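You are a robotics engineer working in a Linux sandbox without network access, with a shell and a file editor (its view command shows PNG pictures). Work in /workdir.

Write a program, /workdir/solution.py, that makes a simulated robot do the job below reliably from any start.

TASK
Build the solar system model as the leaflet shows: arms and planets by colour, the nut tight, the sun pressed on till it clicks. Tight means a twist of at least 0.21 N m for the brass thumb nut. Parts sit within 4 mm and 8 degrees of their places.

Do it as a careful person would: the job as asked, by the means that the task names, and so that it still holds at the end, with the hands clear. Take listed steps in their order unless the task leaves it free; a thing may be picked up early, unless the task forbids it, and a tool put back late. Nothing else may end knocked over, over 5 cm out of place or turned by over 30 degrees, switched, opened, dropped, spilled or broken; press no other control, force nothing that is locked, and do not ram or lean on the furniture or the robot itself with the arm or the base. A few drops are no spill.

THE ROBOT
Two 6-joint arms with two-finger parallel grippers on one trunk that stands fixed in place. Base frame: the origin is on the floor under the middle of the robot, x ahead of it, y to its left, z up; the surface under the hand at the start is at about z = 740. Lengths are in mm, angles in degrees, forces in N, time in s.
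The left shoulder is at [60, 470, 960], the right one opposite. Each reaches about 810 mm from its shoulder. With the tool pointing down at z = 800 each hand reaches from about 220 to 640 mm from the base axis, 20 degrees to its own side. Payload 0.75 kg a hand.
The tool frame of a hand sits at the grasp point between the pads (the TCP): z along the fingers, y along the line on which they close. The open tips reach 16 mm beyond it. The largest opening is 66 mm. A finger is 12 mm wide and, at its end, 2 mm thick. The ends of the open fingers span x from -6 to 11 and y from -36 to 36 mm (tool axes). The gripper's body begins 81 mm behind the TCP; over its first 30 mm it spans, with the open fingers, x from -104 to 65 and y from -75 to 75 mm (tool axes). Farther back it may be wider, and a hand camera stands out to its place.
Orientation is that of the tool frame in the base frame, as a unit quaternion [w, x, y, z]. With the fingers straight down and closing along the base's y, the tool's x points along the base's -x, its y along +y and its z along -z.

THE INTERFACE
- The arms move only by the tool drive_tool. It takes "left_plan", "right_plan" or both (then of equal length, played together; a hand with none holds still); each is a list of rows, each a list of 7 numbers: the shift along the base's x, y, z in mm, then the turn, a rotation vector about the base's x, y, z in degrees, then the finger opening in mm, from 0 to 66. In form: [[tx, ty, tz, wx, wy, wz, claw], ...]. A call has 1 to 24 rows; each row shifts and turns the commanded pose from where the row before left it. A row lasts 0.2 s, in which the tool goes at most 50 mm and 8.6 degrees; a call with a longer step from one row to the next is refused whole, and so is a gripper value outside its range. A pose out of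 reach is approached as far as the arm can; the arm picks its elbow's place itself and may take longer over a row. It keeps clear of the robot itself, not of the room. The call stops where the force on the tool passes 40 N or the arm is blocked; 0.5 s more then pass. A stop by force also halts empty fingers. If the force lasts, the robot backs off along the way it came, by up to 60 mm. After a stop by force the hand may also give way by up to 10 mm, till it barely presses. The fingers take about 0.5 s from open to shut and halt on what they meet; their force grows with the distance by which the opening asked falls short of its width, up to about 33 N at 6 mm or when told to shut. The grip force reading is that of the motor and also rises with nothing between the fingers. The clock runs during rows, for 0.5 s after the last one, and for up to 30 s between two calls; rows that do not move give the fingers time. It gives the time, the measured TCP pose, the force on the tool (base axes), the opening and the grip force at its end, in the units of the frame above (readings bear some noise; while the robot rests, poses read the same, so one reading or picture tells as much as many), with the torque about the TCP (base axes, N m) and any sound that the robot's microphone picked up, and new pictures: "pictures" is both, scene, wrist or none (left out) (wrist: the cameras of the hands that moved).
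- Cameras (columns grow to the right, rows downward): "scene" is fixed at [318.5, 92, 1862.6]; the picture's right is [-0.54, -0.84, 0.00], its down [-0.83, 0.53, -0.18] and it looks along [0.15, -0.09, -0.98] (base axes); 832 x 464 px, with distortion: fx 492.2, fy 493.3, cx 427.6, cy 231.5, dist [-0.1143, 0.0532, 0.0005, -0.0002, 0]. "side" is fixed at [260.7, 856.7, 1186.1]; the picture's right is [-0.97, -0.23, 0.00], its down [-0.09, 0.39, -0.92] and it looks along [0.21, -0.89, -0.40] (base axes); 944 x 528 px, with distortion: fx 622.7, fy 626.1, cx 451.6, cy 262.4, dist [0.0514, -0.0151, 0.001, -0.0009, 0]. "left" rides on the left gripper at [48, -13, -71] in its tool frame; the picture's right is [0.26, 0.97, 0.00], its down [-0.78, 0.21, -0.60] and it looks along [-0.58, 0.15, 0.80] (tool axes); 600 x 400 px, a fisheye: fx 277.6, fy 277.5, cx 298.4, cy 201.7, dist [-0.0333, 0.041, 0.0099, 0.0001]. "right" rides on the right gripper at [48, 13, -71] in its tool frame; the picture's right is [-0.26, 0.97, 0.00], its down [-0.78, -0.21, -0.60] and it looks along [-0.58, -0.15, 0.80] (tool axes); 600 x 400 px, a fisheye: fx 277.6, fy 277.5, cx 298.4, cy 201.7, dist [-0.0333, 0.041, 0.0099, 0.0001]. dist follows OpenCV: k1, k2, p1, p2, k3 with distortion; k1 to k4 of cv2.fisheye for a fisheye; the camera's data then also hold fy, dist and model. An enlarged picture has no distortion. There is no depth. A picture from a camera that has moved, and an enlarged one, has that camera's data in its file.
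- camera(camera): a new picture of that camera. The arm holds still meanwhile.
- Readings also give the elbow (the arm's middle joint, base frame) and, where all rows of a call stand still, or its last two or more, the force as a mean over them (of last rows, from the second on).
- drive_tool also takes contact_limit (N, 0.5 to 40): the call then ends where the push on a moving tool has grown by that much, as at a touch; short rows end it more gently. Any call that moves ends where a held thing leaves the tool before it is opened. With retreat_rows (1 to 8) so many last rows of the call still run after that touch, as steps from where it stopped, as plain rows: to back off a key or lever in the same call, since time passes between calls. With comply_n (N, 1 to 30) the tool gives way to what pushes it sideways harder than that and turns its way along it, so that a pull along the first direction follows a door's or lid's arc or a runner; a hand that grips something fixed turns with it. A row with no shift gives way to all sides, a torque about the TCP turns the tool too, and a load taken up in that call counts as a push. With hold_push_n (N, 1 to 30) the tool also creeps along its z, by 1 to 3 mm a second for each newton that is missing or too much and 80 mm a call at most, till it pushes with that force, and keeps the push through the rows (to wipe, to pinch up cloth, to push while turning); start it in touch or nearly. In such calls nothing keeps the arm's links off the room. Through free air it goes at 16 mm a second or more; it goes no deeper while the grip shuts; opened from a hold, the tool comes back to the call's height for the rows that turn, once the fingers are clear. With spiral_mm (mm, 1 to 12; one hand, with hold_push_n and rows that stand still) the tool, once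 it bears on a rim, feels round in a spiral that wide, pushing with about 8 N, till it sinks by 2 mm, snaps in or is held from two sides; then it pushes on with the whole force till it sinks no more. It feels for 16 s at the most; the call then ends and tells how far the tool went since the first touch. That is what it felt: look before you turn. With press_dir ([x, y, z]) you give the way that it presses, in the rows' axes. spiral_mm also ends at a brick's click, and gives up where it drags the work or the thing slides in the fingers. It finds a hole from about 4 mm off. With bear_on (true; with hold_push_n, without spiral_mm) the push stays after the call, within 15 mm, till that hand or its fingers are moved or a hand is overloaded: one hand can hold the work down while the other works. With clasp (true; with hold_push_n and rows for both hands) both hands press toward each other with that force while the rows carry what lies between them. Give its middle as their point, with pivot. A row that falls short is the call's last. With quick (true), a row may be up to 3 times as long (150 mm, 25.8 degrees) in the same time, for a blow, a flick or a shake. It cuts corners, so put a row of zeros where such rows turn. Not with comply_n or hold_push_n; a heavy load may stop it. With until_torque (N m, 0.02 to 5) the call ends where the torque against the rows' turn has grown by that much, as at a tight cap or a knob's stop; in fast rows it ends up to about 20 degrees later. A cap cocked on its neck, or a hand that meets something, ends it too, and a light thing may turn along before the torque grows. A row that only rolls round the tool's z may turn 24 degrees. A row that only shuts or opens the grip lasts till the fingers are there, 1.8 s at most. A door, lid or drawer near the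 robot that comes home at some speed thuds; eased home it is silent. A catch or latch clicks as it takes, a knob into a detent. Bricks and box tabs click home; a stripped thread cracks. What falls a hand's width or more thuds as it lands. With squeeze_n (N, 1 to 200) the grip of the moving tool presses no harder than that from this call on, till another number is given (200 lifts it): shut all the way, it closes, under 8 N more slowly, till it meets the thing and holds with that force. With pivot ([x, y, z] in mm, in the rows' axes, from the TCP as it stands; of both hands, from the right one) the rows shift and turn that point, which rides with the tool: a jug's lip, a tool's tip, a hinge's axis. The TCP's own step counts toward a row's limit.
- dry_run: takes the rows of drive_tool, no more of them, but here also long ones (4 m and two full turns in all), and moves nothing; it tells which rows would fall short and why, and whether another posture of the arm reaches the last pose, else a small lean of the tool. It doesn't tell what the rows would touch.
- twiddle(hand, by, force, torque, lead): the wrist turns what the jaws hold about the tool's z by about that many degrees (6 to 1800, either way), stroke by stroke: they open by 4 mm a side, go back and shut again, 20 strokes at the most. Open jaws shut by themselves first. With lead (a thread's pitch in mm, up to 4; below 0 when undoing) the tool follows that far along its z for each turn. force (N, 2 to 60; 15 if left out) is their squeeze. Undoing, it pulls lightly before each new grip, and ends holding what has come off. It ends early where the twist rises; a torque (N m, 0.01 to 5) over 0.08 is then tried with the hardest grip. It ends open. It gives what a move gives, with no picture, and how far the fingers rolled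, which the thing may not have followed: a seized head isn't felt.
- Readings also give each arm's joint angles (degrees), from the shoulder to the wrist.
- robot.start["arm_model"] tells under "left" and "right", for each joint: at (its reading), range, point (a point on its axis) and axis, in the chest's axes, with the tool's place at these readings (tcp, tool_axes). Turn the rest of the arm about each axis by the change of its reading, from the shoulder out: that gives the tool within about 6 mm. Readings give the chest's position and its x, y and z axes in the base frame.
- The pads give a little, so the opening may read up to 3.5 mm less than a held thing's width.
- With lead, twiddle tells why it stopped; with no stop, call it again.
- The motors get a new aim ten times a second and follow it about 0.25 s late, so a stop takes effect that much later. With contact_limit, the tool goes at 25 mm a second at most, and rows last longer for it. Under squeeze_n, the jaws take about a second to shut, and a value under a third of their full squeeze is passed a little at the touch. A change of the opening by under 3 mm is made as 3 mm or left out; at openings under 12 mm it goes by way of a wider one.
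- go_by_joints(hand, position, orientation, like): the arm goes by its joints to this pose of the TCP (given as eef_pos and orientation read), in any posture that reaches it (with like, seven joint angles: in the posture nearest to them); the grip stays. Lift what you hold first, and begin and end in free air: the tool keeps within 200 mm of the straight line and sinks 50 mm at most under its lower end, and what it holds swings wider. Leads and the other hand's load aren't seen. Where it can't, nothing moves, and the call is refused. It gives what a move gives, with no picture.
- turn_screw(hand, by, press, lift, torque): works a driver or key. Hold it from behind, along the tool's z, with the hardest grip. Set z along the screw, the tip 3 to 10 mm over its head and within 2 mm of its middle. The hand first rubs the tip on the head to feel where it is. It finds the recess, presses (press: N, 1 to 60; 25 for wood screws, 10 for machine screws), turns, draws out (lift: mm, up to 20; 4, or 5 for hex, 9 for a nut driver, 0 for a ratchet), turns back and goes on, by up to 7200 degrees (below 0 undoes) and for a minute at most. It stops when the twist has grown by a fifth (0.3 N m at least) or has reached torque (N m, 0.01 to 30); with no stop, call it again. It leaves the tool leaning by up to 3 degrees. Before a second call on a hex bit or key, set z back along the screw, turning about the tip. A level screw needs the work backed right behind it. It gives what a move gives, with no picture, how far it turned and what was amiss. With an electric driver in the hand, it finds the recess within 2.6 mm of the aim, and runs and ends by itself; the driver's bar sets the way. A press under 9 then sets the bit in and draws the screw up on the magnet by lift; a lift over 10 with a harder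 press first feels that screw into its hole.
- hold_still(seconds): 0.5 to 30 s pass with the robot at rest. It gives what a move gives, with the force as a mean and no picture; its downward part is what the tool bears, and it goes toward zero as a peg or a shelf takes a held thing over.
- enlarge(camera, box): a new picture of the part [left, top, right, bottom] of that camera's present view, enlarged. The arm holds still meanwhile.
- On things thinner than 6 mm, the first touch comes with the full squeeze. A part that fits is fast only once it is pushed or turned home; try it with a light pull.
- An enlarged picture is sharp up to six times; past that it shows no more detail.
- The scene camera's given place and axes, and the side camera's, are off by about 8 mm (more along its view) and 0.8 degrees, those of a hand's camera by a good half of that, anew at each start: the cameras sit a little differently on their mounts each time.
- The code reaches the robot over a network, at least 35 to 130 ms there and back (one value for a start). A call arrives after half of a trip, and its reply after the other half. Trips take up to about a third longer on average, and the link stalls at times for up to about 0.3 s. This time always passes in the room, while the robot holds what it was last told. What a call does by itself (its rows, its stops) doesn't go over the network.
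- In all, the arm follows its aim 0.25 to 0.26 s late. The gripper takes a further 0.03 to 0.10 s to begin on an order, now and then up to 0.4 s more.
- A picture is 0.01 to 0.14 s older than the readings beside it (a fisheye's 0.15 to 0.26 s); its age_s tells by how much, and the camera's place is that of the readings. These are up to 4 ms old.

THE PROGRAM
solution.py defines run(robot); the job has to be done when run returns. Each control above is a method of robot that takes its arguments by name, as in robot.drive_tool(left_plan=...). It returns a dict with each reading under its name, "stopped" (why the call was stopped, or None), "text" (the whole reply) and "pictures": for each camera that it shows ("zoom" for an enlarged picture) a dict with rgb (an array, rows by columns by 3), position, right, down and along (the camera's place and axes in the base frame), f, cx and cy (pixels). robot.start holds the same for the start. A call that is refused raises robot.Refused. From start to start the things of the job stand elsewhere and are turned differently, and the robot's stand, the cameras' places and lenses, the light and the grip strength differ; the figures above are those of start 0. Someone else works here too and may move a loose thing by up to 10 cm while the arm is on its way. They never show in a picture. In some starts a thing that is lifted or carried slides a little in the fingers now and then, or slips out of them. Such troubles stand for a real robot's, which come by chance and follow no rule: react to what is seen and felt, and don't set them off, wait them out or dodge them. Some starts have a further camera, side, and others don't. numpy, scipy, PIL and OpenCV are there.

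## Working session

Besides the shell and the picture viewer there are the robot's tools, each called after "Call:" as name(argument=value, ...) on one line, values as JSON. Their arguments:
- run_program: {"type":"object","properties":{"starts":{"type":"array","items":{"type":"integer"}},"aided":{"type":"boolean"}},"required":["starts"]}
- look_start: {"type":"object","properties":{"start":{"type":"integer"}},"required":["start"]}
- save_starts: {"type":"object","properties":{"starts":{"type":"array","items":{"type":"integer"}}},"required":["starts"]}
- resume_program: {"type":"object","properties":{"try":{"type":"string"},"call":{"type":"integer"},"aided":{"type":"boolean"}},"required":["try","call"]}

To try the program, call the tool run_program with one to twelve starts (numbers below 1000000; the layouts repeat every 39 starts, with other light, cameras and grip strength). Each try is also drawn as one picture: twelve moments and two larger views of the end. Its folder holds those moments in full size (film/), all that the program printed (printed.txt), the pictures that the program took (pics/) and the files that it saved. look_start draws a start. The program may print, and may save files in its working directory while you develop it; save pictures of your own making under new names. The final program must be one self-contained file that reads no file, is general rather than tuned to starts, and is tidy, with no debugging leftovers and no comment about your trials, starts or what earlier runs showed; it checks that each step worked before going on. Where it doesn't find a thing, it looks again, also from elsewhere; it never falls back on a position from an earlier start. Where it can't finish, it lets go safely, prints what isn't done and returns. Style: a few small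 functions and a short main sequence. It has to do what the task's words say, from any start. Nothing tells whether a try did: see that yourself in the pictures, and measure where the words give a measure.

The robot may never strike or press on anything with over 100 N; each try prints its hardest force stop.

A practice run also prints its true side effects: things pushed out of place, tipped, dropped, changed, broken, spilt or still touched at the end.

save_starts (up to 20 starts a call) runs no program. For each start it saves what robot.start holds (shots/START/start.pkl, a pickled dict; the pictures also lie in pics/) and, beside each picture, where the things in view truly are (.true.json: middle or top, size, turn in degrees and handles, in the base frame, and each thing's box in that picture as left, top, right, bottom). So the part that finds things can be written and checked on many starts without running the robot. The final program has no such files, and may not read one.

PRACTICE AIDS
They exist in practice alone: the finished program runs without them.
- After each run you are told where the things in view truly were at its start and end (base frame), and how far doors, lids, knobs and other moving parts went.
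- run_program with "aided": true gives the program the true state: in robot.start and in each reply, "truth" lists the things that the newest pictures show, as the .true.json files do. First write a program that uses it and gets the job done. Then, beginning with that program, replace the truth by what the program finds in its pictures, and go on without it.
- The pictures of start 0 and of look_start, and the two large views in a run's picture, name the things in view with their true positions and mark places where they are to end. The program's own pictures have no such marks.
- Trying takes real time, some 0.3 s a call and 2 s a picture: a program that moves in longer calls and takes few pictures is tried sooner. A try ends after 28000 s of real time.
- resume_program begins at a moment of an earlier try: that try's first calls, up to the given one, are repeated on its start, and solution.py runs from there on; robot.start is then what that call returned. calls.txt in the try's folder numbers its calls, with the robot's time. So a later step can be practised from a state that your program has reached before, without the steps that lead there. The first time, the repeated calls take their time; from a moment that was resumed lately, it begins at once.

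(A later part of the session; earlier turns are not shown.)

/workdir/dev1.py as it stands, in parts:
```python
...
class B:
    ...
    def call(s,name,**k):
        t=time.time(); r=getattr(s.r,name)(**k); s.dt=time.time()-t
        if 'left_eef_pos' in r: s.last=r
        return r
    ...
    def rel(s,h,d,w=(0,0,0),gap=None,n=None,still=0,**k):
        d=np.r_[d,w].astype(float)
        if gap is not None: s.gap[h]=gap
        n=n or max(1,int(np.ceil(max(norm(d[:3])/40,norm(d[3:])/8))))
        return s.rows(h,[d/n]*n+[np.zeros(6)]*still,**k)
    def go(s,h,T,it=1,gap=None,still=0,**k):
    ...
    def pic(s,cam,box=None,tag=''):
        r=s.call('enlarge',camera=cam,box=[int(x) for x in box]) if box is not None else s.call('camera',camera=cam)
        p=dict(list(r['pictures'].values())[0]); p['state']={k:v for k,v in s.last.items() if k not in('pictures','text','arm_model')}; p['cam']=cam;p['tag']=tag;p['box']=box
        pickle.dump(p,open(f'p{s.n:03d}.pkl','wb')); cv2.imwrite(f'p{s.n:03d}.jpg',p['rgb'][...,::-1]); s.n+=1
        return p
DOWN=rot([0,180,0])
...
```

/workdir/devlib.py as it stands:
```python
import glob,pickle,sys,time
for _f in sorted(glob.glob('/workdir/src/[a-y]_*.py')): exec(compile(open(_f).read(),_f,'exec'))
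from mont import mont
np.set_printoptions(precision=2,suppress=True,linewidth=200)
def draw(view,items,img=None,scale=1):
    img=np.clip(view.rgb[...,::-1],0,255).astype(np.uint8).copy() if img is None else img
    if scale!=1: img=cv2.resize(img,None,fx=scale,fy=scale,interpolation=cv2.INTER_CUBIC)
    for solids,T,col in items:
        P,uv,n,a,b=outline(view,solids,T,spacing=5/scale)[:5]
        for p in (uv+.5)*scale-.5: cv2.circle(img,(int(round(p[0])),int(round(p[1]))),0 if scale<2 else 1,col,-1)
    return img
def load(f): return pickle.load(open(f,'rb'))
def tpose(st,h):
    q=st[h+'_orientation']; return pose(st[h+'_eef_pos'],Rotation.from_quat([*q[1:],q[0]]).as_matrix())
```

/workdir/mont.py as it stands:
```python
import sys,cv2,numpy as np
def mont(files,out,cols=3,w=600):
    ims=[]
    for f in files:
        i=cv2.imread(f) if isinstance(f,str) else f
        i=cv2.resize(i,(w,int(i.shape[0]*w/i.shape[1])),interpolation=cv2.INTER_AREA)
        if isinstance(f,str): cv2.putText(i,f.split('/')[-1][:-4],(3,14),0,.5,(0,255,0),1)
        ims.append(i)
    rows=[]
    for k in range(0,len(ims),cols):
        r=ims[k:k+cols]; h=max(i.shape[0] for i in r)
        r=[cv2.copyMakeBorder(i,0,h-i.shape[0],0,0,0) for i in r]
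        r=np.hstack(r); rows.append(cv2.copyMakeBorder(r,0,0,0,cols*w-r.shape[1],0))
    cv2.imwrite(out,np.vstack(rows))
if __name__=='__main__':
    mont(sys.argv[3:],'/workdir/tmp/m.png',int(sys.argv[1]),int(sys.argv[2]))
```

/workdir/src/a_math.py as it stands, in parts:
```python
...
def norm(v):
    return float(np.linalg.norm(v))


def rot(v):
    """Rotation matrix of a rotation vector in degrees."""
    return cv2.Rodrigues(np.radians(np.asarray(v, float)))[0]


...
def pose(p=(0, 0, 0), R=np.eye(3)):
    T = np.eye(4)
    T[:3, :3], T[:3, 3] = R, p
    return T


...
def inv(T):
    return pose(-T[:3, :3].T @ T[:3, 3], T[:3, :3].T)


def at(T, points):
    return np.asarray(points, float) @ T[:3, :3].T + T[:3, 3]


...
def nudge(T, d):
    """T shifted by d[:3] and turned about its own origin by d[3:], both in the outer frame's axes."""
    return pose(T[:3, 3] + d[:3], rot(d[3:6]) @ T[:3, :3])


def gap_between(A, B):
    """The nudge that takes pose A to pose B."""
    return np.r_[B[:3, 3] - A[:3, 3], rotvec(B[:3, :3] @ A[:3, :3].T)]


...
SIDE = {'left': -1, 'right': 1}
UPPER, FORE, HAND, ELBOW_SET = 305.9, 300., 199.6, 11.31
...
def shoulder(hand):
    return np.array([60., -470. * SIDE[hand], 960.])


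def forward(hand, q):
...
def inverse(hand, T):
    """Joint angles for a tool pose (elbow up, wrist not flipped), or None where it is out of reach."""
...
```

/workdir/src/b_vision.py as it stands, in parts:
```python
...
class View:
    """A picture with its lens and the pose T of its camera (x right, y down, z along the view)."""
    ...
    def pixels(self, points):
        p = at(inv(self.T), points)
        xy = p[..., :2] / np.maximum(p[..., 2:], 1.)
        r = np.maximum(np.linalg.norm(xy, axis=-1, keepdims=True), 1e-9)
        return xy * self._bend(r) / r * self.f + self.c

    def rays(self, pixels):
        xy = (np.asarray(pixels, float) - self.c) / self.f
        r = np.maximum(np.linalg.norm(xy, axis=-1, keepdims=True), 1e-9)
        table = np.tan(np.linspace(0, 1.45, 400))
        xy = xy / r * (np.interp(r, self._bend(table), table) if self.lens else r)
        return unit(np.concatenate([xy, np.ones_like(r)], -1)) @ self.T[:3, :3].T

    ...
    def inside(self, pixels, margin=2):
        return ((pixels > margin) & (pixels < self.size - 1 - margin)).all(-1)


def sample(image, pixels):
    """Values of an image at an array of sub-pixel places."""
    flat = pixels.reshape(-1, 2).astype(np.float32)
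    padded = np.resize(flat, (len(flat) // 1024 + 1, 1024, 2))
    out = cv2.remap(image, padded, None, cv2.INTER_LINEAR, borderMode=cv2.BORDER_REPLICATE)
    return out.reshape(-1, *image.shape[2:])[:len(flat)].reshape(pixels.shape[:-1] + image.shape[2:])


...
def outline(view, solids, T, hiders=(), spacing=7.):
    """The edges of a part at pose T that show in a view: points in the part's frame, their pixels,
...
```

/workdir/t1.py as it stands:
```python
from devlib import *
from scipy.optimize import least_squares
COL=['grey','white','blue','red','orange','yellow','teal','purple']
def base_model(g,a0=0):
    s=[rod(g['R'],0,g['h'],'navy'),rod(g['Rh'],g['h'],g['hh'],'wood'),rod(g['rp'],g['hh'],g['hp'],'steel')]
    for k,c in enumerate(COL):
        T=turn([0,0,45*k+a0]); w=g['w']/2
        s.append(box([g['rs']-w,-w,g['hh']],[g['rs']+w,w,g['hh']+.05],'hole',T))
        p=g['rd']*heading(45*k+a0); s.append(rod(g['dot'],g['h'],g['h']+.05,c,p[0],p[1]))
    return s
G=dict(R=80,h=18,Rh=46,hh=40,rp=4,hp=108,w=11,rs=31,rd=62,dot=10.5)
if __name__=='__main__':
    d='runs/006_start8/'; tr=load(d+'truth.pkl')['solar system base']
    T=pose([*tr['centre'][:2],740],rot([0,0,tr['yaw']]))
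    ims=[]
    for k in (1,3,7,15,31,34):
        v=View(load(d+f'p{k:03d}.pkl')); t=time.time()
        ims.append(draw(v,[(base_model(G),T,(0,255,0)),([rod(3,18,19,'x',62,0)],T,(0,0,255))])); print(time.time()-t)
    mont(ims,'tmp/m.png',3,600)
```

View /workdir/tmp/m.png

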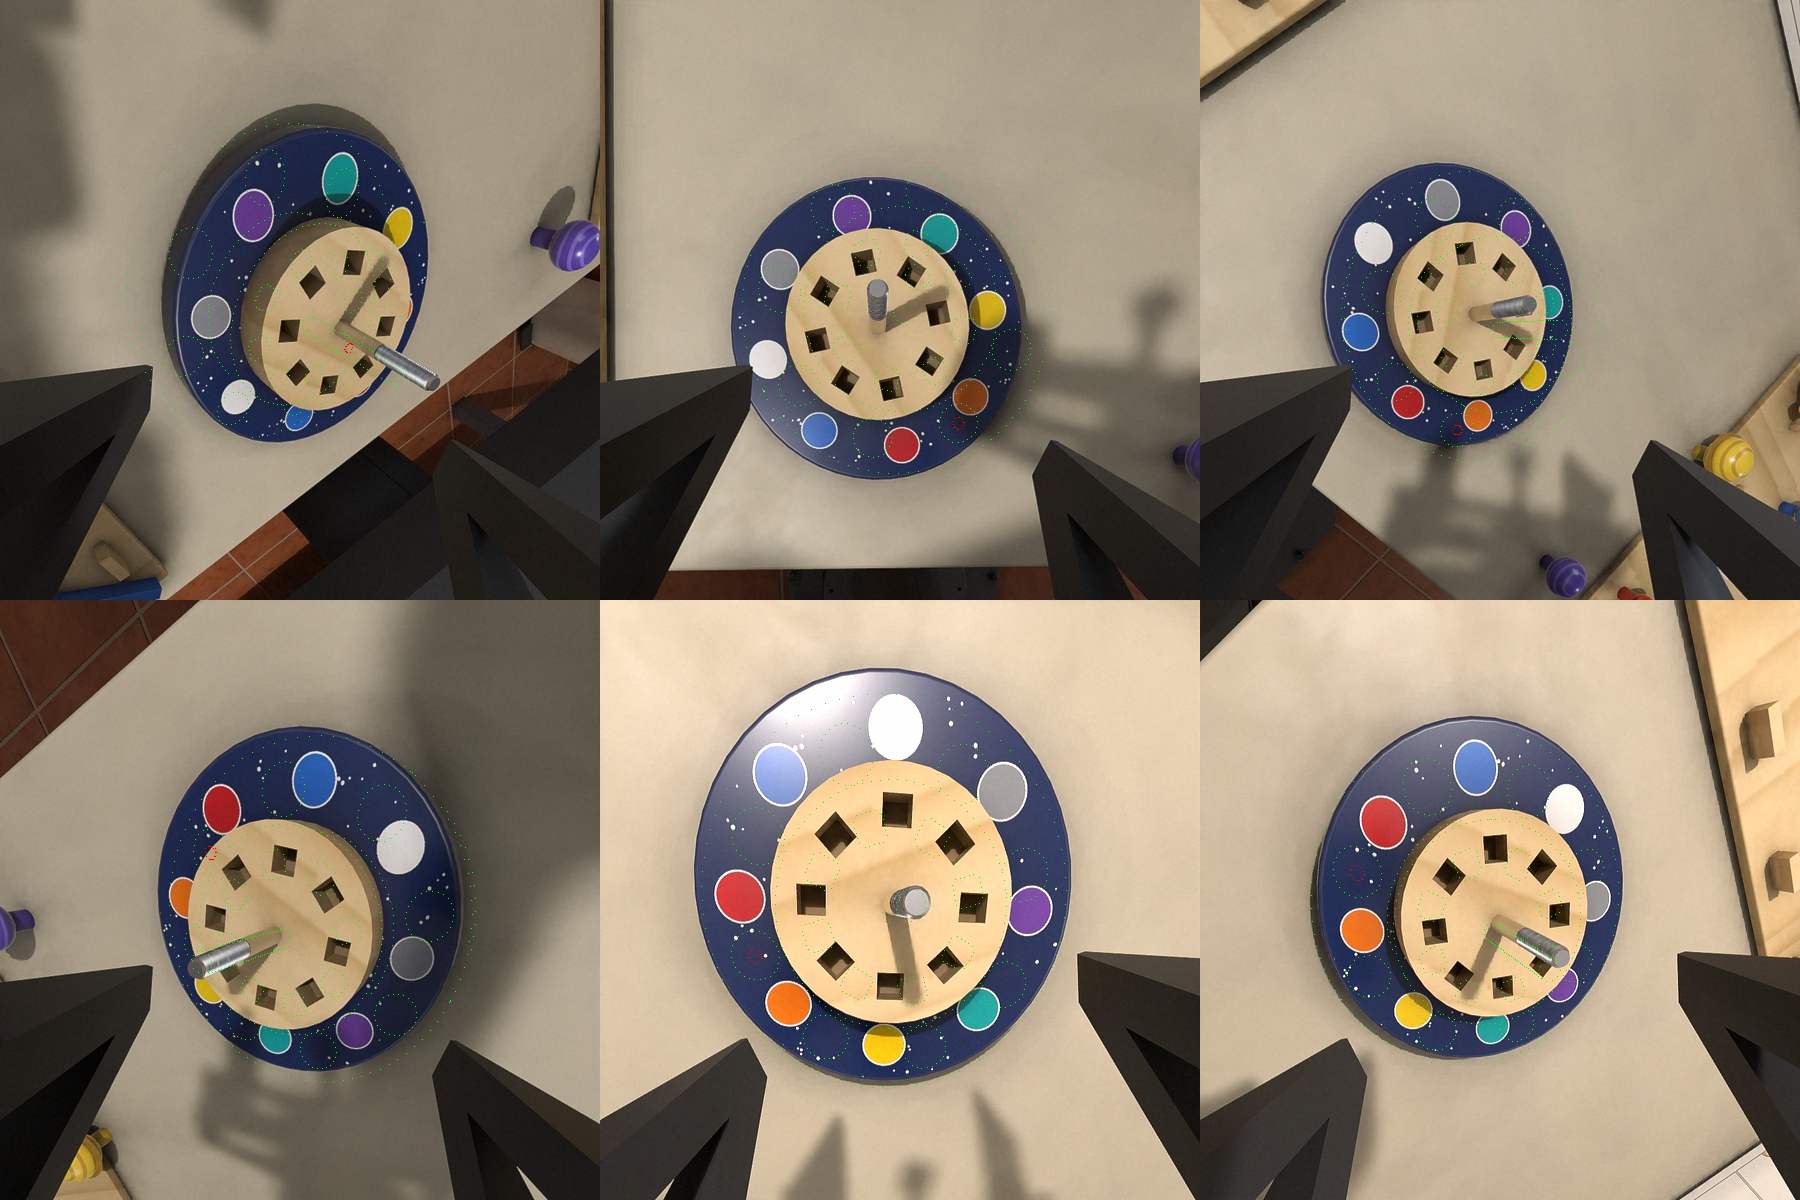

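```bash
cd /workdir && cat > src/c_fit.py <<'EOF'


# ---------------------------------------------------------------- fitting a part to its edges
def edge_score(view, near, far, colour_near, colour_far):
    """How well each pair of colours on either side of a place speaks for the edge expected there."""
    return 1.


def scan(view, uv, n, a, b, reach):
    """Along each normal, the offsets and strengths of the three likeliest places of its edge."""
    s = np.arange(-reach - 3, reach + 4.)
    line = uv[:, None] + s[:, None] * n[:, None]
    side = (n @ [[0, 1], [-1, 0]])[:, None]
    c = sum(sample(view.smooth, line + k * side) for k in (-1.5, 0, 1.5)) / 3
    step = np.linalg.norm(c[:, 2:] - c[:, :-2], axis=2)
    before, here, after = step[:, 1:-3], step[:, 2:-2], step[:, 3:-1]
    offset = s[3:-3] + np.clip((before - after) / np.minimum(2 * (before - 2 * here + after), -1e-6), -.5, .5)
    strength = here ** 2 / (here ** 2 + (5 + .05 * c[:, 3:-3].mean(2)) ** 2) * ((here >= before) & (here > after))
    strength = strength * edge_score(view, c[:, :-6], c[:, 6:], a, b) * view.inside(line[:, 3:-3])
    best = np.argsort(-strength, axis=1)[:, :3]
    return np.take_along_axis(offset, best, 1), np.take_along_axis(strength, best, 1)


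def slide(view, solids, T, hiders, reach):
    """T shifted across the line of sight to where the outline matches best, within reach (mm)."""
    P, uv, n, a, b = outline(view, solids, T, hiders, 12.)
    if len(P) < 8:
        return T, 0.
    middle = at(T, P.mean(0))
    distance = norm(middle - view.T[:3, 3])
    radius = reach * view.f[0] / distance
    step = max(2., radius / 16)
    g = np.arange(-int(radius / step), int(radius / step) + 1) * step
    shifts = np.array([(u, v) for u in g for v in g if np.hypot(u, v) <= radius])
    image = cv2.GaussianBlur(view.rgb, (0, 0), step / 2)
    places = uv[:, None] + shifts
    near, far = (sample(image, places + s * step * n[:, None]) for s in (-1, 1))
    d = np.linalg.norm(far - near, axis=2)
    score = d / (d + 10 + .1 * (near + far).mean(2)) * edge_score(view, near, far, a, b) * view.inside(places)
    score = score.mean(0) * (1 - .15 * (shifts ** 2).sum(1) / radius ** 2)
    ray = view.rays(view.pixels(middle) + shifts[score.argmax()])
    return pose(T[:3, 3] + view.T[:3, 3] + distance * ray - middle, T[:3, :3]), float(score.max())


def fit(views, solids, T, prior, hiders=(), reaches=(10, 7, 4, 3), about=None):
    """The pose near T that lays a part's outline on the edges in the views.
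    prior is the 6 x 6 covariance of T's error. Returns the pose, its covariance and the share of the outline found."""
    start, stiffness = T if about is None else about, np.linalg.inv(prior)
    H, share = stiffness, 0.
    for reach in reaches:
        seen = []
        for view in views:
            P, uv, n, a, b = outline(view, solids, T, hiders)
            if len(P):
                seen.append((view, P, uv, n, *scan(view, uv, n, a, b, reach)))
        if not seen:
            return start, prior, 0.
        for sigma in (reach / 2, reach / 3, reach / 4, reach / 5):
            H, g, found = stiffness.copy(), stiffness @ gap_between(T, start), []
            for view, P, uv, n, offset, strength in seen:
                now = ((view.pixels(at(T, P)) - uv) * n).sum(1)
                J = np.stack([((view.pixels(at(nudge(T, d), P)) - uv) * n).sum(1) - now for d in .01 * np.eye(6)], 1) / .01
                miss = offset - now[:, None]
                w = strength * np.exp(-.5 * (miss / sigma) ** 2)
                w /= w.sum(1, keepdims=True) + .12
                weight = 1 / (4 * sigma ** 2 + 4)
                H += weight * (J.T * w.sum(1)) @ J
                g += weight * J.T @ (w * miss).sum(1)
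                found.append((strength * np.exp(-.5 * (miss / 1.2) ** 2)).max(1))
            T = nudge(T, np.linalg.solve(H, g))
            share = float(np.concatenate(found).mean())
    return T, np.linalg.inv(H), share


def spread(mm, degrees):
    return np.diag(np.r_[np.broadcast_to(mm, 3), np.broadcast_to(degrees, 3)] ** 2.)
EOF
cat > t2.py <<'EOF'
from t1 import *
G=dict(R=80,h=18,Rh=45,hh=40,rp=4,hp=108,w=11,rs=31,rd=62,dot=10.5)
def shape_fit(items,model,G,keys,fixed=(),it=4,prior=spread(10,5),verbose=True,reach=4):
    # items: [views,T,hiders]; joint estimate of shape by Schur complement
    G=dict(G)
    for _ in range(it):
        m=model(G); Hs=np.eye(len(keys))*1e-2; gs=np.zeros(len(keys)); sh=[]
        ms=[model({**G,k:G[k]+.02}) for k in keys]
        for I in items:
            I[1],C,s=fit(I[0],m,I[1],prior,reaches=(4,3)); sh.append(s); T=I[1]
            if s<.3: continue
            H=np.zeros((6+len(keys),)*2); g=np.zeros(6+len(keys)); H[:6,:6]=np.linalg.inv(prior)
            for v in I[0]:
                P,uv,n,a,b=outline(v,m,T)[:5]; off,st=scan(v,uv,n,a,b,reach)
                J=[((v.pixels(at(nudge(T,d),P))-uv)*n).sum(1)/.01 for d in .01*np.eye(6)]
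                own=np.argmin([np.abs(s.distance(P)) for s in m[::-1]],0); own=len(m)-1-own
                for mk in ms:
                    Q=P.copy()
                    for i,(s0,s1) in enumerate(zip(m,mk)):
                        k=own==i; Q[k]=at(s1.T,at(inv(s0.T),P[k])*s1.half/s0.half)
                    J.append(((v.pixels(at(T,Q))-uv)*n).sum(1)/.02)
                J=np.array(J).T; w=st*np.exp(-.5*(off/1.5)**2); w/=w.sum(1,keepdims=True)+.1
                H+=(J.T*w.sum(1))@J; g+=J.T@(w*off).sum(1)
            A=np.linalg.solve(H[:6,:6],H[:6,6:]); Hs+=H[6:,6:]-H[6:,:6]@A; gs+=g[6:]-A.T@g[:6]
        d=np.linalg.solve(Hs,gs)
        for k,x in zip(keys,d): G[k]+=x
        if verbose: print({k:round(float(G[k]),2) for k in keys},np.round(np.mean(sh),3),np.round(np.min(sh),3))
    return G
if __name__=='__main__':
    items=[]
    d='runs/006_start8/'; tr=load(d+'truth.pkl')['solar system base']
    T0=pose([*tr['centre'][:2],740],rot([0,0,tr['yaw']-157.5]))
    for f in sorted(glob.glob(d+'p*.pkl'))[1:]:
        v=View(load(f)); t=time.time(); m=base_model(G)
        T,s0=slide(v,m,T0,(),25); T,C,s=fit([v],m,T,spread(10,4))
        items.append([[v],T]); print(f[-8:],round(s0,2),round(s,2),gap_between(T0,T),np.sqrt(np.diag(C)),round(time.time()-t,2)) if len(items)%5==0 else 0
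    G=shape_fit(items,base_model,G,[k for k in G if k!='R'],it=6)
    mont([draw(I[0][0],[(base_model(G),I[1],(0,255,0))]) for I in items[::9]],'tmp/m.png',3,600)
EOF
python3 t2.py
```

```text
p005.pkl 0.55 0.75 [-13.37 -10.82   2.16  -2.27   3.73   2.73] [0.22 0.31 0.58 0.29 0.24 0.24] 0.08
p010.pkl 0.62 0.73 [ -6.89   8.06 -11.26  -0.22   2.33   2.64] [0.24 0.17 0.57 0.22 0.3  0.2 ] 0.08
p015.pkl 0.57 0.69 [-5.69 -4.4   0.02 -0.22  3.74  2.13] [0.12 0.17 0.31 0.2  0.13 0.14] 0.09
p020.pkl 0.64 0.74 [-10.1    3.72  -5.23  -0.63   4.31   2.78] [0.12 0.11 0.31 0.13 0.21 0.12] 0.08
p025.pkl 0.43 0.61 [ -2.66   8.42 -10.12  -2.9    1.9    3.53] [0.19 0.17 0.44 0.17 0.29 0.17] 0.09
p030.pkl 0.51 0.69 [-3.3  -0.29  2.99 -2.45  0.79  5.16] [0.15 0.12 0.29 0.15 0.18 0.14] 0.09
p035.pkl 0.42 0.5 [-7.5  12.17 11.1   3.11  1.75  4.38] [0.16 0.26 0.47 0.31 0.23 0.23] 0.08
p040.pkl 0.5 0.64 [-8.19  2.15  5.92  1.45  2.08  5.13] [0.1  0.15 0.27 0.21 0.11 0.12] 0.09
p045.pkl 0.55 0.67 [-5.01 -4.19 -0.74 -1.58 -1.01  4.59] [0.15 0.17 0.36 0.22 0.17 0.17] 0.09
p050.pkl 0.54 0.64 [-2.24  1.    4.8   1.98 -0.81  3.91] [0.14 0.2  0.29 0.19 0.16 0.16] 0.09
{'h': 17.87, 'Rh': 46.07, 'hh': 40.2, 'rp': 3.88, 'hp': 107.52, 'w': 10.65, 'rs': 31.22, 'rd': 61.99, 'dot': 10.31} 0.684 0.352
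{'h': 17.9, 'Rh': 46.35, 'hh': 40.21, 'rp': 3.83, 'hp': 107.28, 'w': 10.65, 'rs': 31.27, 'rd': 62.03, 'dot': 10.24} 0.86 0.407
{'h': 18.05, 'Rh': 46.43, 'hh': 40.25, 'rp': 3.81, 'hp': 107.27, 'w': 10.66, 'rs': 31.31, 'rd': 62.06, 'dot': 10.2} 0.865 0.453
{'h': 18.22, 'Rh': 46.46, 'hh': 40.36, 'rp': 3.79, 'hp': 107.37, 'w': 10.66, 'rs': 31.33, 'rd': 62.09, 'dot': 10.18} 0.86 0.533
{'h': 18.37, 'Rh': 46.48, 'hh': 40.47, 'rp': 3.79, 'hp': 107.51, 'w': 10.67, 'rs': 31.33, 'rd': 62.11, 'dot': 10.17} 0.862 0.781
{'h': 18.45, 'Rh': 46.48, 'hh': 40.54, 'rp': 3.79, 'hp': 107.6, 'w': 10.67, 'rs': 31.34, 'rd': 62.12, 'dot': 10.16} 0.86 0.78
```

```bash
cd /workdir && cat > t3.py <<'EOF'
from t2 import *
G=dict(R=79.3,h=18,Rh=46,hh=40,rp=3.8,hp=107,w=10.6,rs=31,rd=61.5,dot=10.1)
out={}
for st in (8,34,1):
    items=[]; ps=[]
    d=f'runs/006_start{st}/'; tr=load(d+'truth.pkl')['solar system base']
    T0=pose([*tr['centre'][:2],740],rot([0,0,tr['yaw']-157.5]))
    for f in sorted(glob.glob(d+'p*.pkl'))[1:]:
        p=load(f); v=View(p); m=base_model(G)
        T,s0=slide(v,m,T0,(),30); T,C,s=fit([v],m,T,spread(10,4),reaches=(14,10,7,4,3)); T,C,s=fit([v],m,T,spread(10,4))
        if s>.7: items.append([[v],T]); ps.append(p)
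    G2=shape_fit(items,base_model,G,[k for k in G if k not in('rs','h')],it=2)
    print(len(items))
    out[st]=[(p['cam'],np.delete(p['state'][p['cam']+'_joint angles'],2),tpose(p['state'],p['cam']),I[0][0].told,T0@inv(I[1])@I[0][0].told,p['state']) for p,I in zip(ps,items)]
pickle.dump(out,open('tmp/cal.pkl','wb'))
EOF
python3 t3.py; cat > t4.py <<'EOF'
from devlib import *
from scipy.optimize import least_squares
out=load('tmp/cal.pkl')
for st,D in out.items():
  for h in SIDE:
    d=[x for x in D if x[0]==h]
    M=inv(d[0][2])@d[0][3]
    E=np.array([gap_between(x[2],x[4]@inv(M)) for x in d])
    print(st,h,len(d),'raw mean',E.mean(0),'std',E.std(0))
    def res(p):
        r=[]
        for _,q,Tt,Tc,Ttrue,s in d:
            T=forward(h,q+p[:6])@inv(forward(h,q))@Tt@nudge(M,p[6:12])
            e=gap_between(T,Ttrue); 
            # error expressed at the base
            e[:3]=e[:3]+np.cross(np.radians(e[3:]),np.array([*{8:(369,32),34:(372,1),1:(484,-44)}[st],780])-T[:3,3])
            r.append(e*[1,1,1,2,2,2])
        return np.r_[np.concatenate(r),p[6:9]/10,p[9:12]]
    f=least_squares(res,np.zeros(12)); print('   offs',f.x,'rms',f.fun[:-6].reshape(-1,6).std(0)/[1,1,1,2,2,2])
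EOF
python3 t4.py
```

```text
{'R': 79.2, 'Rh': 45.99, 'hh': 39.93, 'rp': 3.76, 'hp': 106.55, 'w': 10.56, 'rd': 61.45, 'dot': 10.07} 0.863 0.782
{'R': 79.16, 'Rh': 45.98, 'hh': 39.89, 'rp': 3.74, 'hp': 106.34, 'w': 10.55, 'rd': 61.44, 'dot': 10.06} 0.861 0.781
52
{'R': 79.19, 'Rh': 46.02, 'hh': 39.98, 'rp': 3.77, 'hp': 106.59, 'w': 10.49, 'rd': 61.46, 'dot': 10.11} 0.853 0.797
{'R': 79.14, 'Rh': 46.02, 'hh': 39.93, 'rp': 3.77, 'hp': 106.36, 'w': 10.47, 'rd': 61.44, 'dot': 10.12} 0.858 0.797
52
{'R': 79.21, 'Rh': 45.99, 'hh': 40.01, 'rp': 3.77, 'hp': 106.67, 'w': 10.54, 'rd': 61.46, 'dot': 10.07} 0.855 0.783
{'R': 79.18, 'Rh': 45.99, 'hh': 39.99, 'rp': 3.77, 'hp': 106.49, 'w': 10.53, 'rd': 61.45, 'dot': 10.06} 0.853 0.779
52
8 left 26 raw mean [-4.01 -5.3   2.4   1.57 -3.56 -3.07] std [3.64 5.49 4.74 0.86 0.68 0.67]
   offs [ 1.73  0.71 -0.62 -3.54 -0.9  -0.84  4.99 -0.48 -5.64  0.49 -0.63 -0.05] rms [0.75 0.86 0.99 0.41 0.45 0.32]
8 right 26 raw mean [ 1.07  1.41 -5.42 -0.56  0.2  -4.59] std [3.95 4.21 3.46 1.87 1.14 0.91]
   offs [ 0.52  0.05  0.4  -1.79 -0.77  5.79 -0.75 -4.2   2.99 -0.53 -0.19  0.06] rms [1.51 1.99 2.73 0.62 0.82 0.5 ]
34 left 26 raw mean [-0.27 -2.95 -3.19 -1.01 -0.06  1.3 ] std [3.83 3.62 1.8  0.95 0.65 0.47]
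   offs [ 0.26 -0.24  0.33  0.05 -0.96  1.6  -3.32  3.71  3.9   0.    0.28 -0.08] rms [0.96 1.07 1.33 0.51 0.56 0.49]
34 right 26 raw mean [ -1.08   6.97 -10.79  -0.6   -2.6    2.61] std [4.68 4.71 2.78 0.79 0.97 0.65]
   offs [ 0.94 -0.12  0.33 -1.97 -1.19 -1.58 -6.41 -3.15 10.13 -0.74  0.26 -0.07] rms [1.17 1.42 1.25 0.4  0.63 0.6 ]
1 left 26 raw mean [-0.29 -5.55 -6.34  1.92 -2.49 -0.15] std [2.55 2.97 3.32 0.8  0.58 0.89]
   offs [ 1.24  0.52 -0.5  -3.77 -0.11  1.89  0.83  3.13  5.15  0.14 -0.36  0.09] rms [0.74 0.83 1.01 0.26 0.25 0.17]
1 right 26 raw mean [-0.19 -0.48 -0.93  2.18  1.76 -3.52] std [2.95 3.16 3.33 0.98 0.66 0.76]
   offs [-0.65 -0.23  0.28  2.12 -0.19  2.8   1.14  1.35  2.98 -0.04 -0.6  -0.04] rms [1.59 1.52 2.15 0.76 0.49 0.58]
```

```bash
cd /workdir && cat > t4.py <<'EOF'
from devlib import *
from scipy.optimize import least_squares
import matplotlib; matplotlib.use('Agg'); import matplotlib.pyplot as plt
out=load('tmp/cal.pkl')
def jac(h,q):
    T=forward(h,q); return np.array([gap_between(T,forward(h,q+.01*e))/.01 for e in np.eye(6)]).T
def grav(h,q):
    # height change of link centres per radian
    def U(q):
        T=forward(h,q); w=T[:3,3]-HAND*T[:3,2]; e=shoulder(h)+UPPER*(rot(SIDE[h]*q[0]*Z)@rot((q[1]+ELBOW_SET)*Y))[:,2]
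        return 9.81e-3*(.8*e[2]*.6+.9*(e[2]*.4+w[2]*.6)+.8*at(T,[-8,0,-110])[2])
    return np.array([-(U(q+.01*e)-U(q))/np.radians(.01) for e in np.eye(6)])
fig,ax=plt.subplots(6,6,figsize=(18,13)); row=0
for st,D in out.items():
  for h in SIDE:
    d=[x for x in D if x[0]==h]
    M=inv(d[0][2])@d[0][3]
    g=np.array([grav(h,x[1]) for x in d]); gm=g-g.mean(0)
    mv=np.sign(np.diff([d[0][1]]+[x[1] for x in d],axis=0))
    def res(p,terms):
        r=[]
        for i,(_,q,Tt,Tc,Ttrue,s) in enumerate(d):
            dq=p[:6]+terms[0]*p[12:18]*gm[i]+terms[1]*p[18:24]*mv[i]+terms[2]*p[24:30]*np.tanh(g[i]/.05)
            T=forward(h,q+dq)@inv(forward(h,q))@Tt@nudge(M,p[6:12])
            e=gap_between(T,Ttrue); 
            e[:3]=e[:3]+np.cross(np.radians(e[3:]),np.array([*{8:(369,32),34:(372,1),1:(484,-44)}[st],780])-T[:3,3])
            r.append(e*[1,1,1,3,3,3])
        return np.r_[np.concatenate(r),p[6:9]/10,p[9:12],p[12:]*.3]
    print(st,h)
    for terms in ((1,0,0),(0,1,0),(0,0,1),(1,1,1)):
        f=least_squares(res,np.zeros(30),args=(terms,),max_nfev=8); print('  ',terms,'rms',f.fun[:-24].reshape(-1,6).std(0)/[1,1,1,3,3,3])
    p=f.x; print('     ',p[:6],p[6:12],'\n      g',p[12:18],'mv',p[18:24],'sg',p[24:30])
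    dq=np.array([np.linalg.solve(jac(h,x[1]),gap_between(x[2],x[4]@inv(nudge(M,p[6:12])))) for x in d])
    for j in range(6): ax[row,j].scatter(g[:,j] if j else [x[1][0] for x in d],dq[:,j],c=mv[:,j])
    row+=1
plt.tight_layout(); plt.savefig('tmp/m.png',dpi=85)
EOF
python3 t4.py
```

```text
Traceback (most recent call last):
  File "/workdir/t4.py", line 3, in <module>
    import matplotlib; matplotlib.use('Agg'); import matplotlib.pyplot as plt
    ^^^^^^^^^^^^^^^^^
ModuleNotFoundError: No module named 'matplotlib'
```

```bash
cd /workdir && cat >> mont.py <<'EOF'
def scat(x,y,c=None,w=300,h=200,title='',yr=None):
    im=np.full((h,w,3),255,np.uint8); x=np.asarray(x,float); y=np.asarray(y,float)
    x0,x1=x.min(),x.max()+1e-6; y0,y1=(y.min(),y.max()+1e-6) if yr is None else yr
    for i in range(len(x)):
        cv2.circle(im,(int(10+(w-20)*(x[i]-x0)/(x1-x0)),int(h-10-(h-30)*(y[i]-y0)/(y1-y0))),3,(255,0,0) if c is None or c[i]>0 else (0,0,255),-1)
    cv2.putText(im,f'{title} x {x0:.2f}..{x1:.2f} y {y0:.1f}..{y1:.1f}',(2,12),0,.42,(0,0,0),1); cv2.rectangle(im,(0,0),(w-1,h-1),(0,0,0)); return im
EOF
sed -i 's/^import matplotlib.*/from mont import scat/; s/^fig,ax=.*/ims=[]; row=0/; s/ax\[row,j\].scatter(\(.*\),c=mv\[:,j\])/ims.append(scat(\1,mv[:,j]))/; s/^plt.tight.*/mont(ims,"tmp\/m.png",6,300)/' t4.py && python3 t4.py
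```

```text
8 left
   (1, 0, 0) rms [0.54 0.82 0.91 0.44 0.35 0.26]
   (0, 1, 0) rms [0.77 0.86 0.96 0.38 0.34 0.22]
   (0, 0, 1) rms [0.75 0.87 0.97 0.44 0.38 0.28]
   (1, 1, 1) rms [0.6  0.78 0.91 0.4  0.29 0.2 ]
      [ 1.74  0.21 -0.39 -3.6  -0.84 -0.71] [ 5.04 -0.11 -2.97  0.5  -0.7   0.04] 
      g [-0.    0.04 -0.12  0.84  0.91 -0.06] mv [-0.11 -0.06 -0.12 -0.19 -0.09 -0.04] sg [-0.   -0.   -0.    0.03 -0.06 -0.19]
8 right
   (1, 0, 0) rms [1.53 1.99 2.61 0.58 0.79 0.44]
   (0, 1, 0) rms [1.59 1.94 2.29 0.37 0.55 0.4 ]
   (0, 0, 1) rms [1.59 2.   2.67 0.61 0.79 0.45]
   (1, 1, 1) rms [1.56 1.92 2.3  0.37 0.54 0.4 ]
      [ 0.48  0.2   0.15 -1.79 -0.73  5.66] [-0.76 -4.24  2.16 -0.58 -0.26  0.12] 
      g [ 0.    0.01  0.4  -0.07  0.07  0.01] mv [-0.4  -0.15 -0.19 -0.72 -0.17 -0.25] sg [ 0.    0.    0.   -0.04  0.09  0.19]
34 left
   (1, 0, 0) rms [0.92 1.04 1.34 0.47 0.53 0.46]
   (0, 1, 0) rms [0.97 1.18 1.41 0.39 0.37 0.38]
   (0, 0, 1) rms [1.09 1.04 1.34 0.48 0.53 0.46]
   (1, 1, 1) rms [0.94 1.13 1.35 0.38 0.39 0.36]
      [ 0.22 -0.72  0.73  0.09 -1.04  1.65] [-3.02  3.96  5.65 -0.03  0.25 -0.02] 
      g [-0.    0.03  0.27  0.52  0.67  0.16] mv [-0.14 -0.3  -0.56 -0.26 -0.5  -0.1 ] sg [-0.    0.    0.    0.04 -0.12 -0.01]
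34 right
   (1, 0, 0) rms [1.18 1.34 1.12 0.43 0.56 0.55]
   (0, 1, 0) rms [1.08 1.54 1.15 0.32 0.39 0.48]
   (0, 0, 1) rms [1.26 1.28 1.25 0.43 0.58 0.55]
   (1, 1, 1) rms [1.11 1.28 1.05 0.36 0.34 0.44]
      [ 0.9  -0.4   0.52 -1.81 -1.34 -1.67] [-6.38 -3.14 11.15 -0.7   0.31 -0.07] 
      g [-0.    0.04  0.25 -0.24 -0.09 -0.11] mv [-0.22 -0.07 -0.14 -0.4  -0.21 -0.09] sg [ 0.    0.    0.    0.23  0.14 -0.17]
1 left
   (1, 0, 0) rms [0.69 0.85 0.97 0.25 0.23 0.17]
   (0, 1, 0) rms [0.68 0.86 0.97 0.26 0.2  0.14]
   (0, 0, 1) rms [0.74 0.89 1.05 0.26 0.25 0.17]
   (1, 1, 1) rms [0.7  0.76 0.91 0.24 0.2  0.14]
      [ 1.3   0.51 -0.52 -3.9   0.52  2.06] [ 0.77  3.22  5.17  0.13 -0.35  0.11] 
      g [-0.   -0.   -0.54 -0.09  0.01 -0.08] mv [-0.07 -0.1  -0.18 -0.19 -0.16 -0.06] sg [-0.   -0.   -0.   -0.   -0.61 -0.06]
1 right
   (1, 0, 0) rms [1.39 1.62 2.07 0.65 0.5  0.57]
   (0, 1, 0) rms [1.57 1.66 1.66 0.46 0.37 0.52]
   (0, 0, 1) rms [1.41 1.5  2.13 0.7  0.49 0.57]
   (1, 1, 1) rms [1.48 1.48 1.62 0.45 0.39 0.5 ]
      [-0.66 -0.78  0.9   2.08 -0.55  2.77] [ 1.21  1.37  4.52 -0.04 -0.6  -0.04] 
      g [-0.   -0.03 -1.26 -0.62 -1.12  0.13] mv [-0.27 -0.14 -0.43 -0.51 -0.39  0.04] sg [ 0.   -0.   -0.    0.17  0.08  0.07]
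```

View /workdir/tmp/m.png

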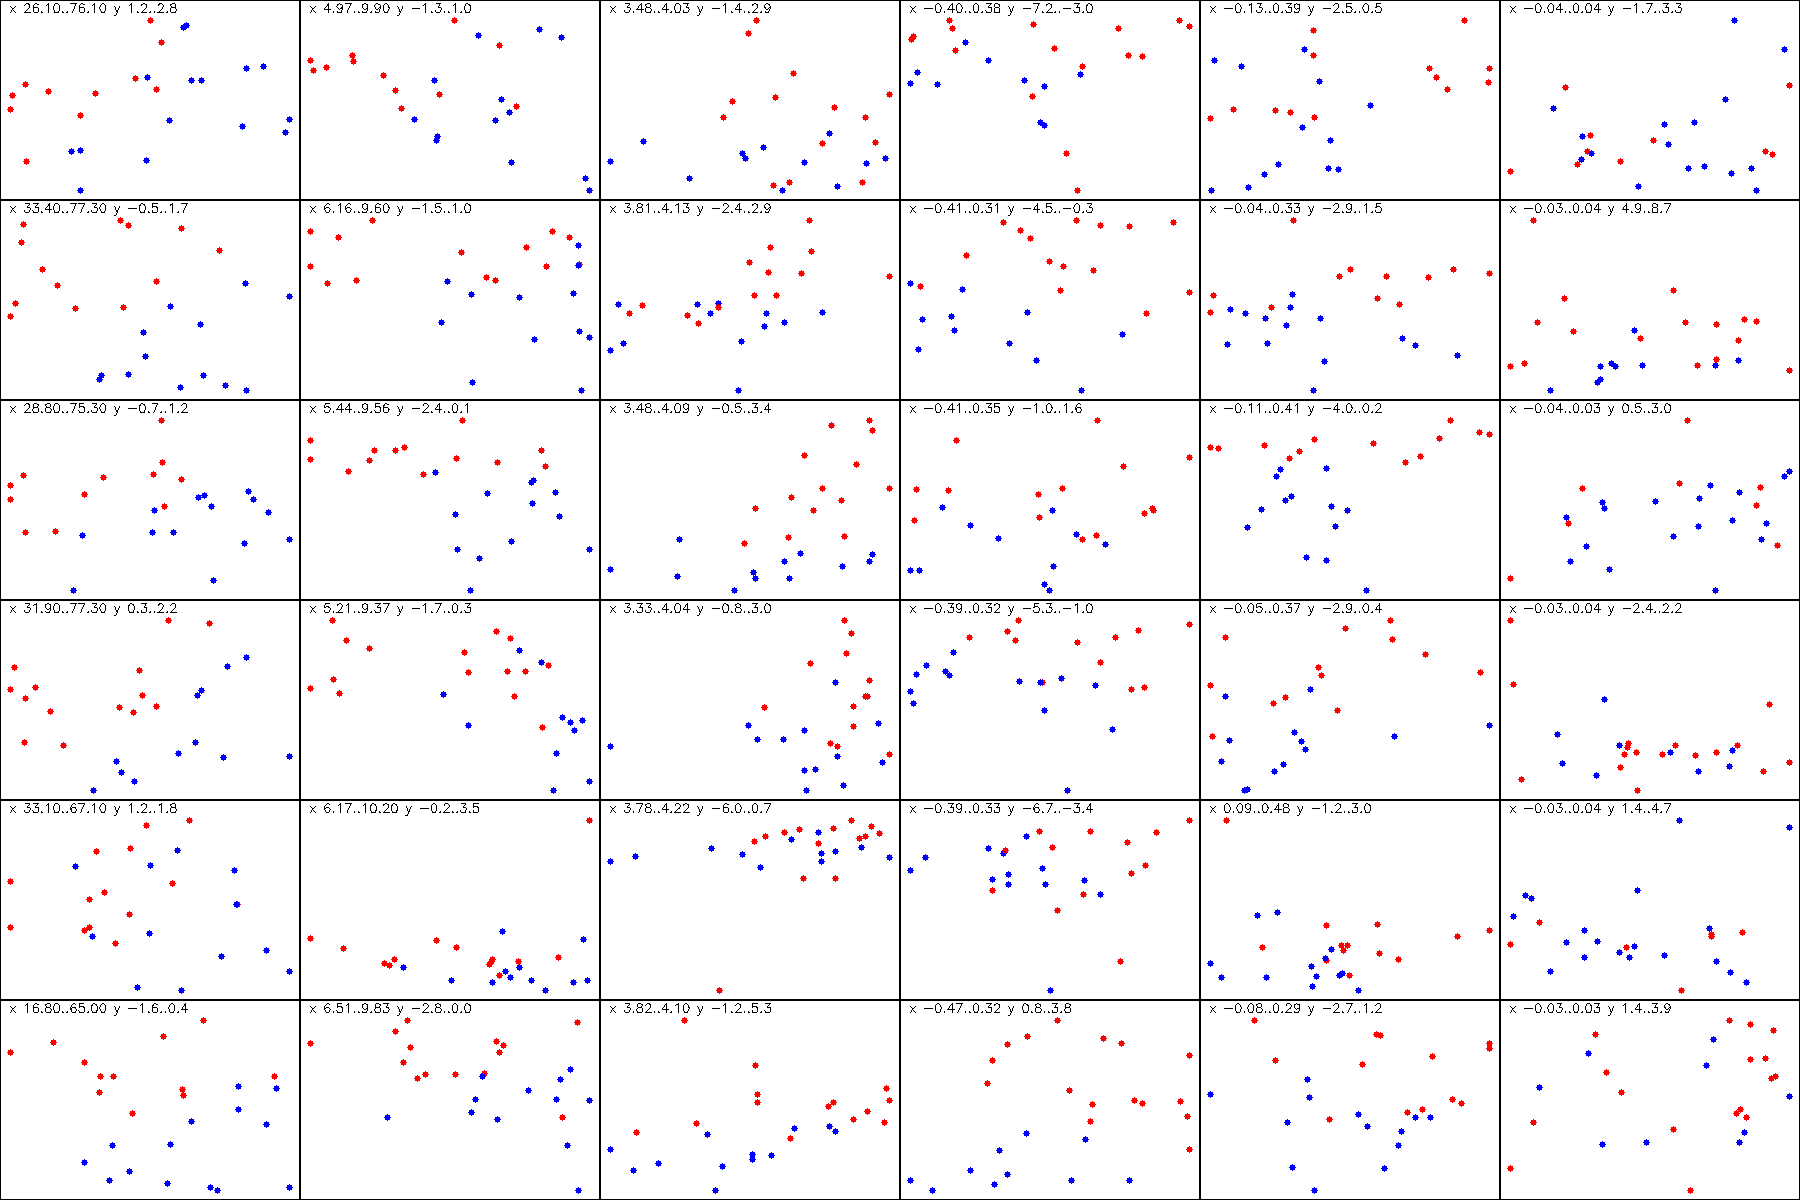

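```bash
cd /workdir && cat src/a_math.py dev1.py > solution.py; cat >> solution.py <<'EOF'
import sys
def run(robot):
    sys.stdout=open('log.txt','w')
    b=B(robot); h='right'
    tr={t['name']:t for t in robot.start['truth']}
    pickle.dump(tr,open('truth.pkl','wb'))
    cmd=b.pose(h)
    b.go('left',pose([230,480,1060],rot([0,0,20])@DOWN))
    rec=[]
    def to(T,n=None,pic=False,tag='',still=0):
        nonlocal cmd
        d=gap_between(cmd,T); cmd=T
        r=b.rel(h,d[:3],d[3:],n=n,still=still)
        rec.append((tag,T,b.pose(h),b.q(h),r[h+'_contact_force'],r[h+'_ft_torque'],b.n if pic else None))
        if pic: b.pic(h,[170,0,430,240],tag)
    def wait(tag,pic=False):
        r=b.call('hold_still',seconds=1.); rec.append((tag,cmd,b.pose(h),b.q(h),r[h+'_contact_force'],r[h+'_ft_torque'],b.n if pic else None))
        if pic: b.pic(h,[170,0,430,240],tag)
    T0=pose([365,0,890],rot([0,0,20])@DOWN); q0=inverse(h,T0)
    to(T0,pic=True,tag='arrive')
    for i in range(3): wait('wait',True)
    for j in range(6):
        e=np.eye(6)[j]
        for s in (1,-1):
            to(forward(h,q0+s*(3 if j<3 else 8)*e),tag=f'out{j}',n=2); to(T0,n=2,pic=True,tag=f'back{j}{s}'); wait(f'wait{j}{s}',True)
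        for x in list(np.arange(1,6))+list(np.arange(4,-12,-1))+list(np.arange(-10,1)):
            to(forward(h,q0+x*(.1 if j<3 else .2)*e),tag=f'step{j}')
    pickle.dump(rec,open('rec.pkl','wb')); sys.stdout.flush()
EOF
```

```text
(no output)
```

Call:
run_program(starts=[8], aided=true)

```text
start 8: the program ran to its end; ended at 200 s after 261 calls; force stops 0; side effects: none; picture: runs/007_start8/film.png
truly, at the start (base frame, mm): solar system base middle [369.0, 32.0, 794.0], turned -145.0 degrees; mercury arm middle [421.0, 355.0, 757.0], turned -24.0 degrees; venus arm middle [582.0, 410.0, 757.0], turned -128.0 degrees; earth arm middle [296.0, 232.0, 757.0], turned -134.0 degrees; mars arm middle [517.0, 248.0, 757.0], turned 160.0 degrees; jupiter arm middle [479.0, 426.0, 758.0], turned -105.0 degrees; saturn arm middle [320.0, 394.0, 758.0], turned 18.0 degrees; uranus arm middle [551.0, 250.0, 771.0], turned -95.0 degrees; neptune arm middle [375.0, 335.0, 757.0], turned -104.0 degrees; mercury ball middle [380.0, -421.0, 767.0], turned 81.0 degrees; venus ball middle [412.0, -285.0, 770.0], turned 71.0 degrees; earth ball middle [508.0, -323.0, 771.0], turned -174.0 degrees; mars ball middle [329.0, -235.0, 769.0], turned 80.0 degrees; jupiter ball middle [318.0, -338.0, 781.0], turned 110.0 degrees; saturn ball middle [466.0, -199.0, 766.0], turned 29.0 degrees; uranus ball middle [335.0, -278.0, 774.0], turned 178.0 degrees
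truly, at the end (base frame, mm): solar system base middle [352.0, -57.0, 794.0], turned -145.0 degrees; mercury arm middle [421.0, 355.0, 757.0], turned -24.0 degrees; venus arm middle [582.0, 410.0, 757.0], turned -128.0 degrees; earth arm middle [296.0, 232.0, 757.0], turned -134.0 degrees; mars arm middle [517.0, 248.0, 757.0], turned 160.0 degrees; jupiter arm middle [479.0, 426.0, 758.0], turned -105.0 degrees; saturn arm middle [320.0, 394.0, 758.0], turned 18.0 degrees; uranus arm middle [551.0, 250.0, 771.0], turned -95.0 degrees; neptune arm middle [375.0, 335.0, 757.0], turned -104.0 degrees; mercury ball middle [380.0, -421.0, 767.0], turned 81.0 degrees; venus ball middle [412.0, -285.0, 770.0], turned 71.0 degrees; earth ball middle [508.0, -323.0, 771.0], turned -174.0 degrees; mars ball middle [329.0, -235.0, 769.0], turned 80.0 degrees; jupiter ball middle [318.0, -338.0, 781.0], turned 110.0 degrees; saturn ball middle [466.0, -199.0, 766.0], turned 29.0 degrees; uranus ball middle [335.0, -278.0, 774.0], turned 178.0 degrees
```

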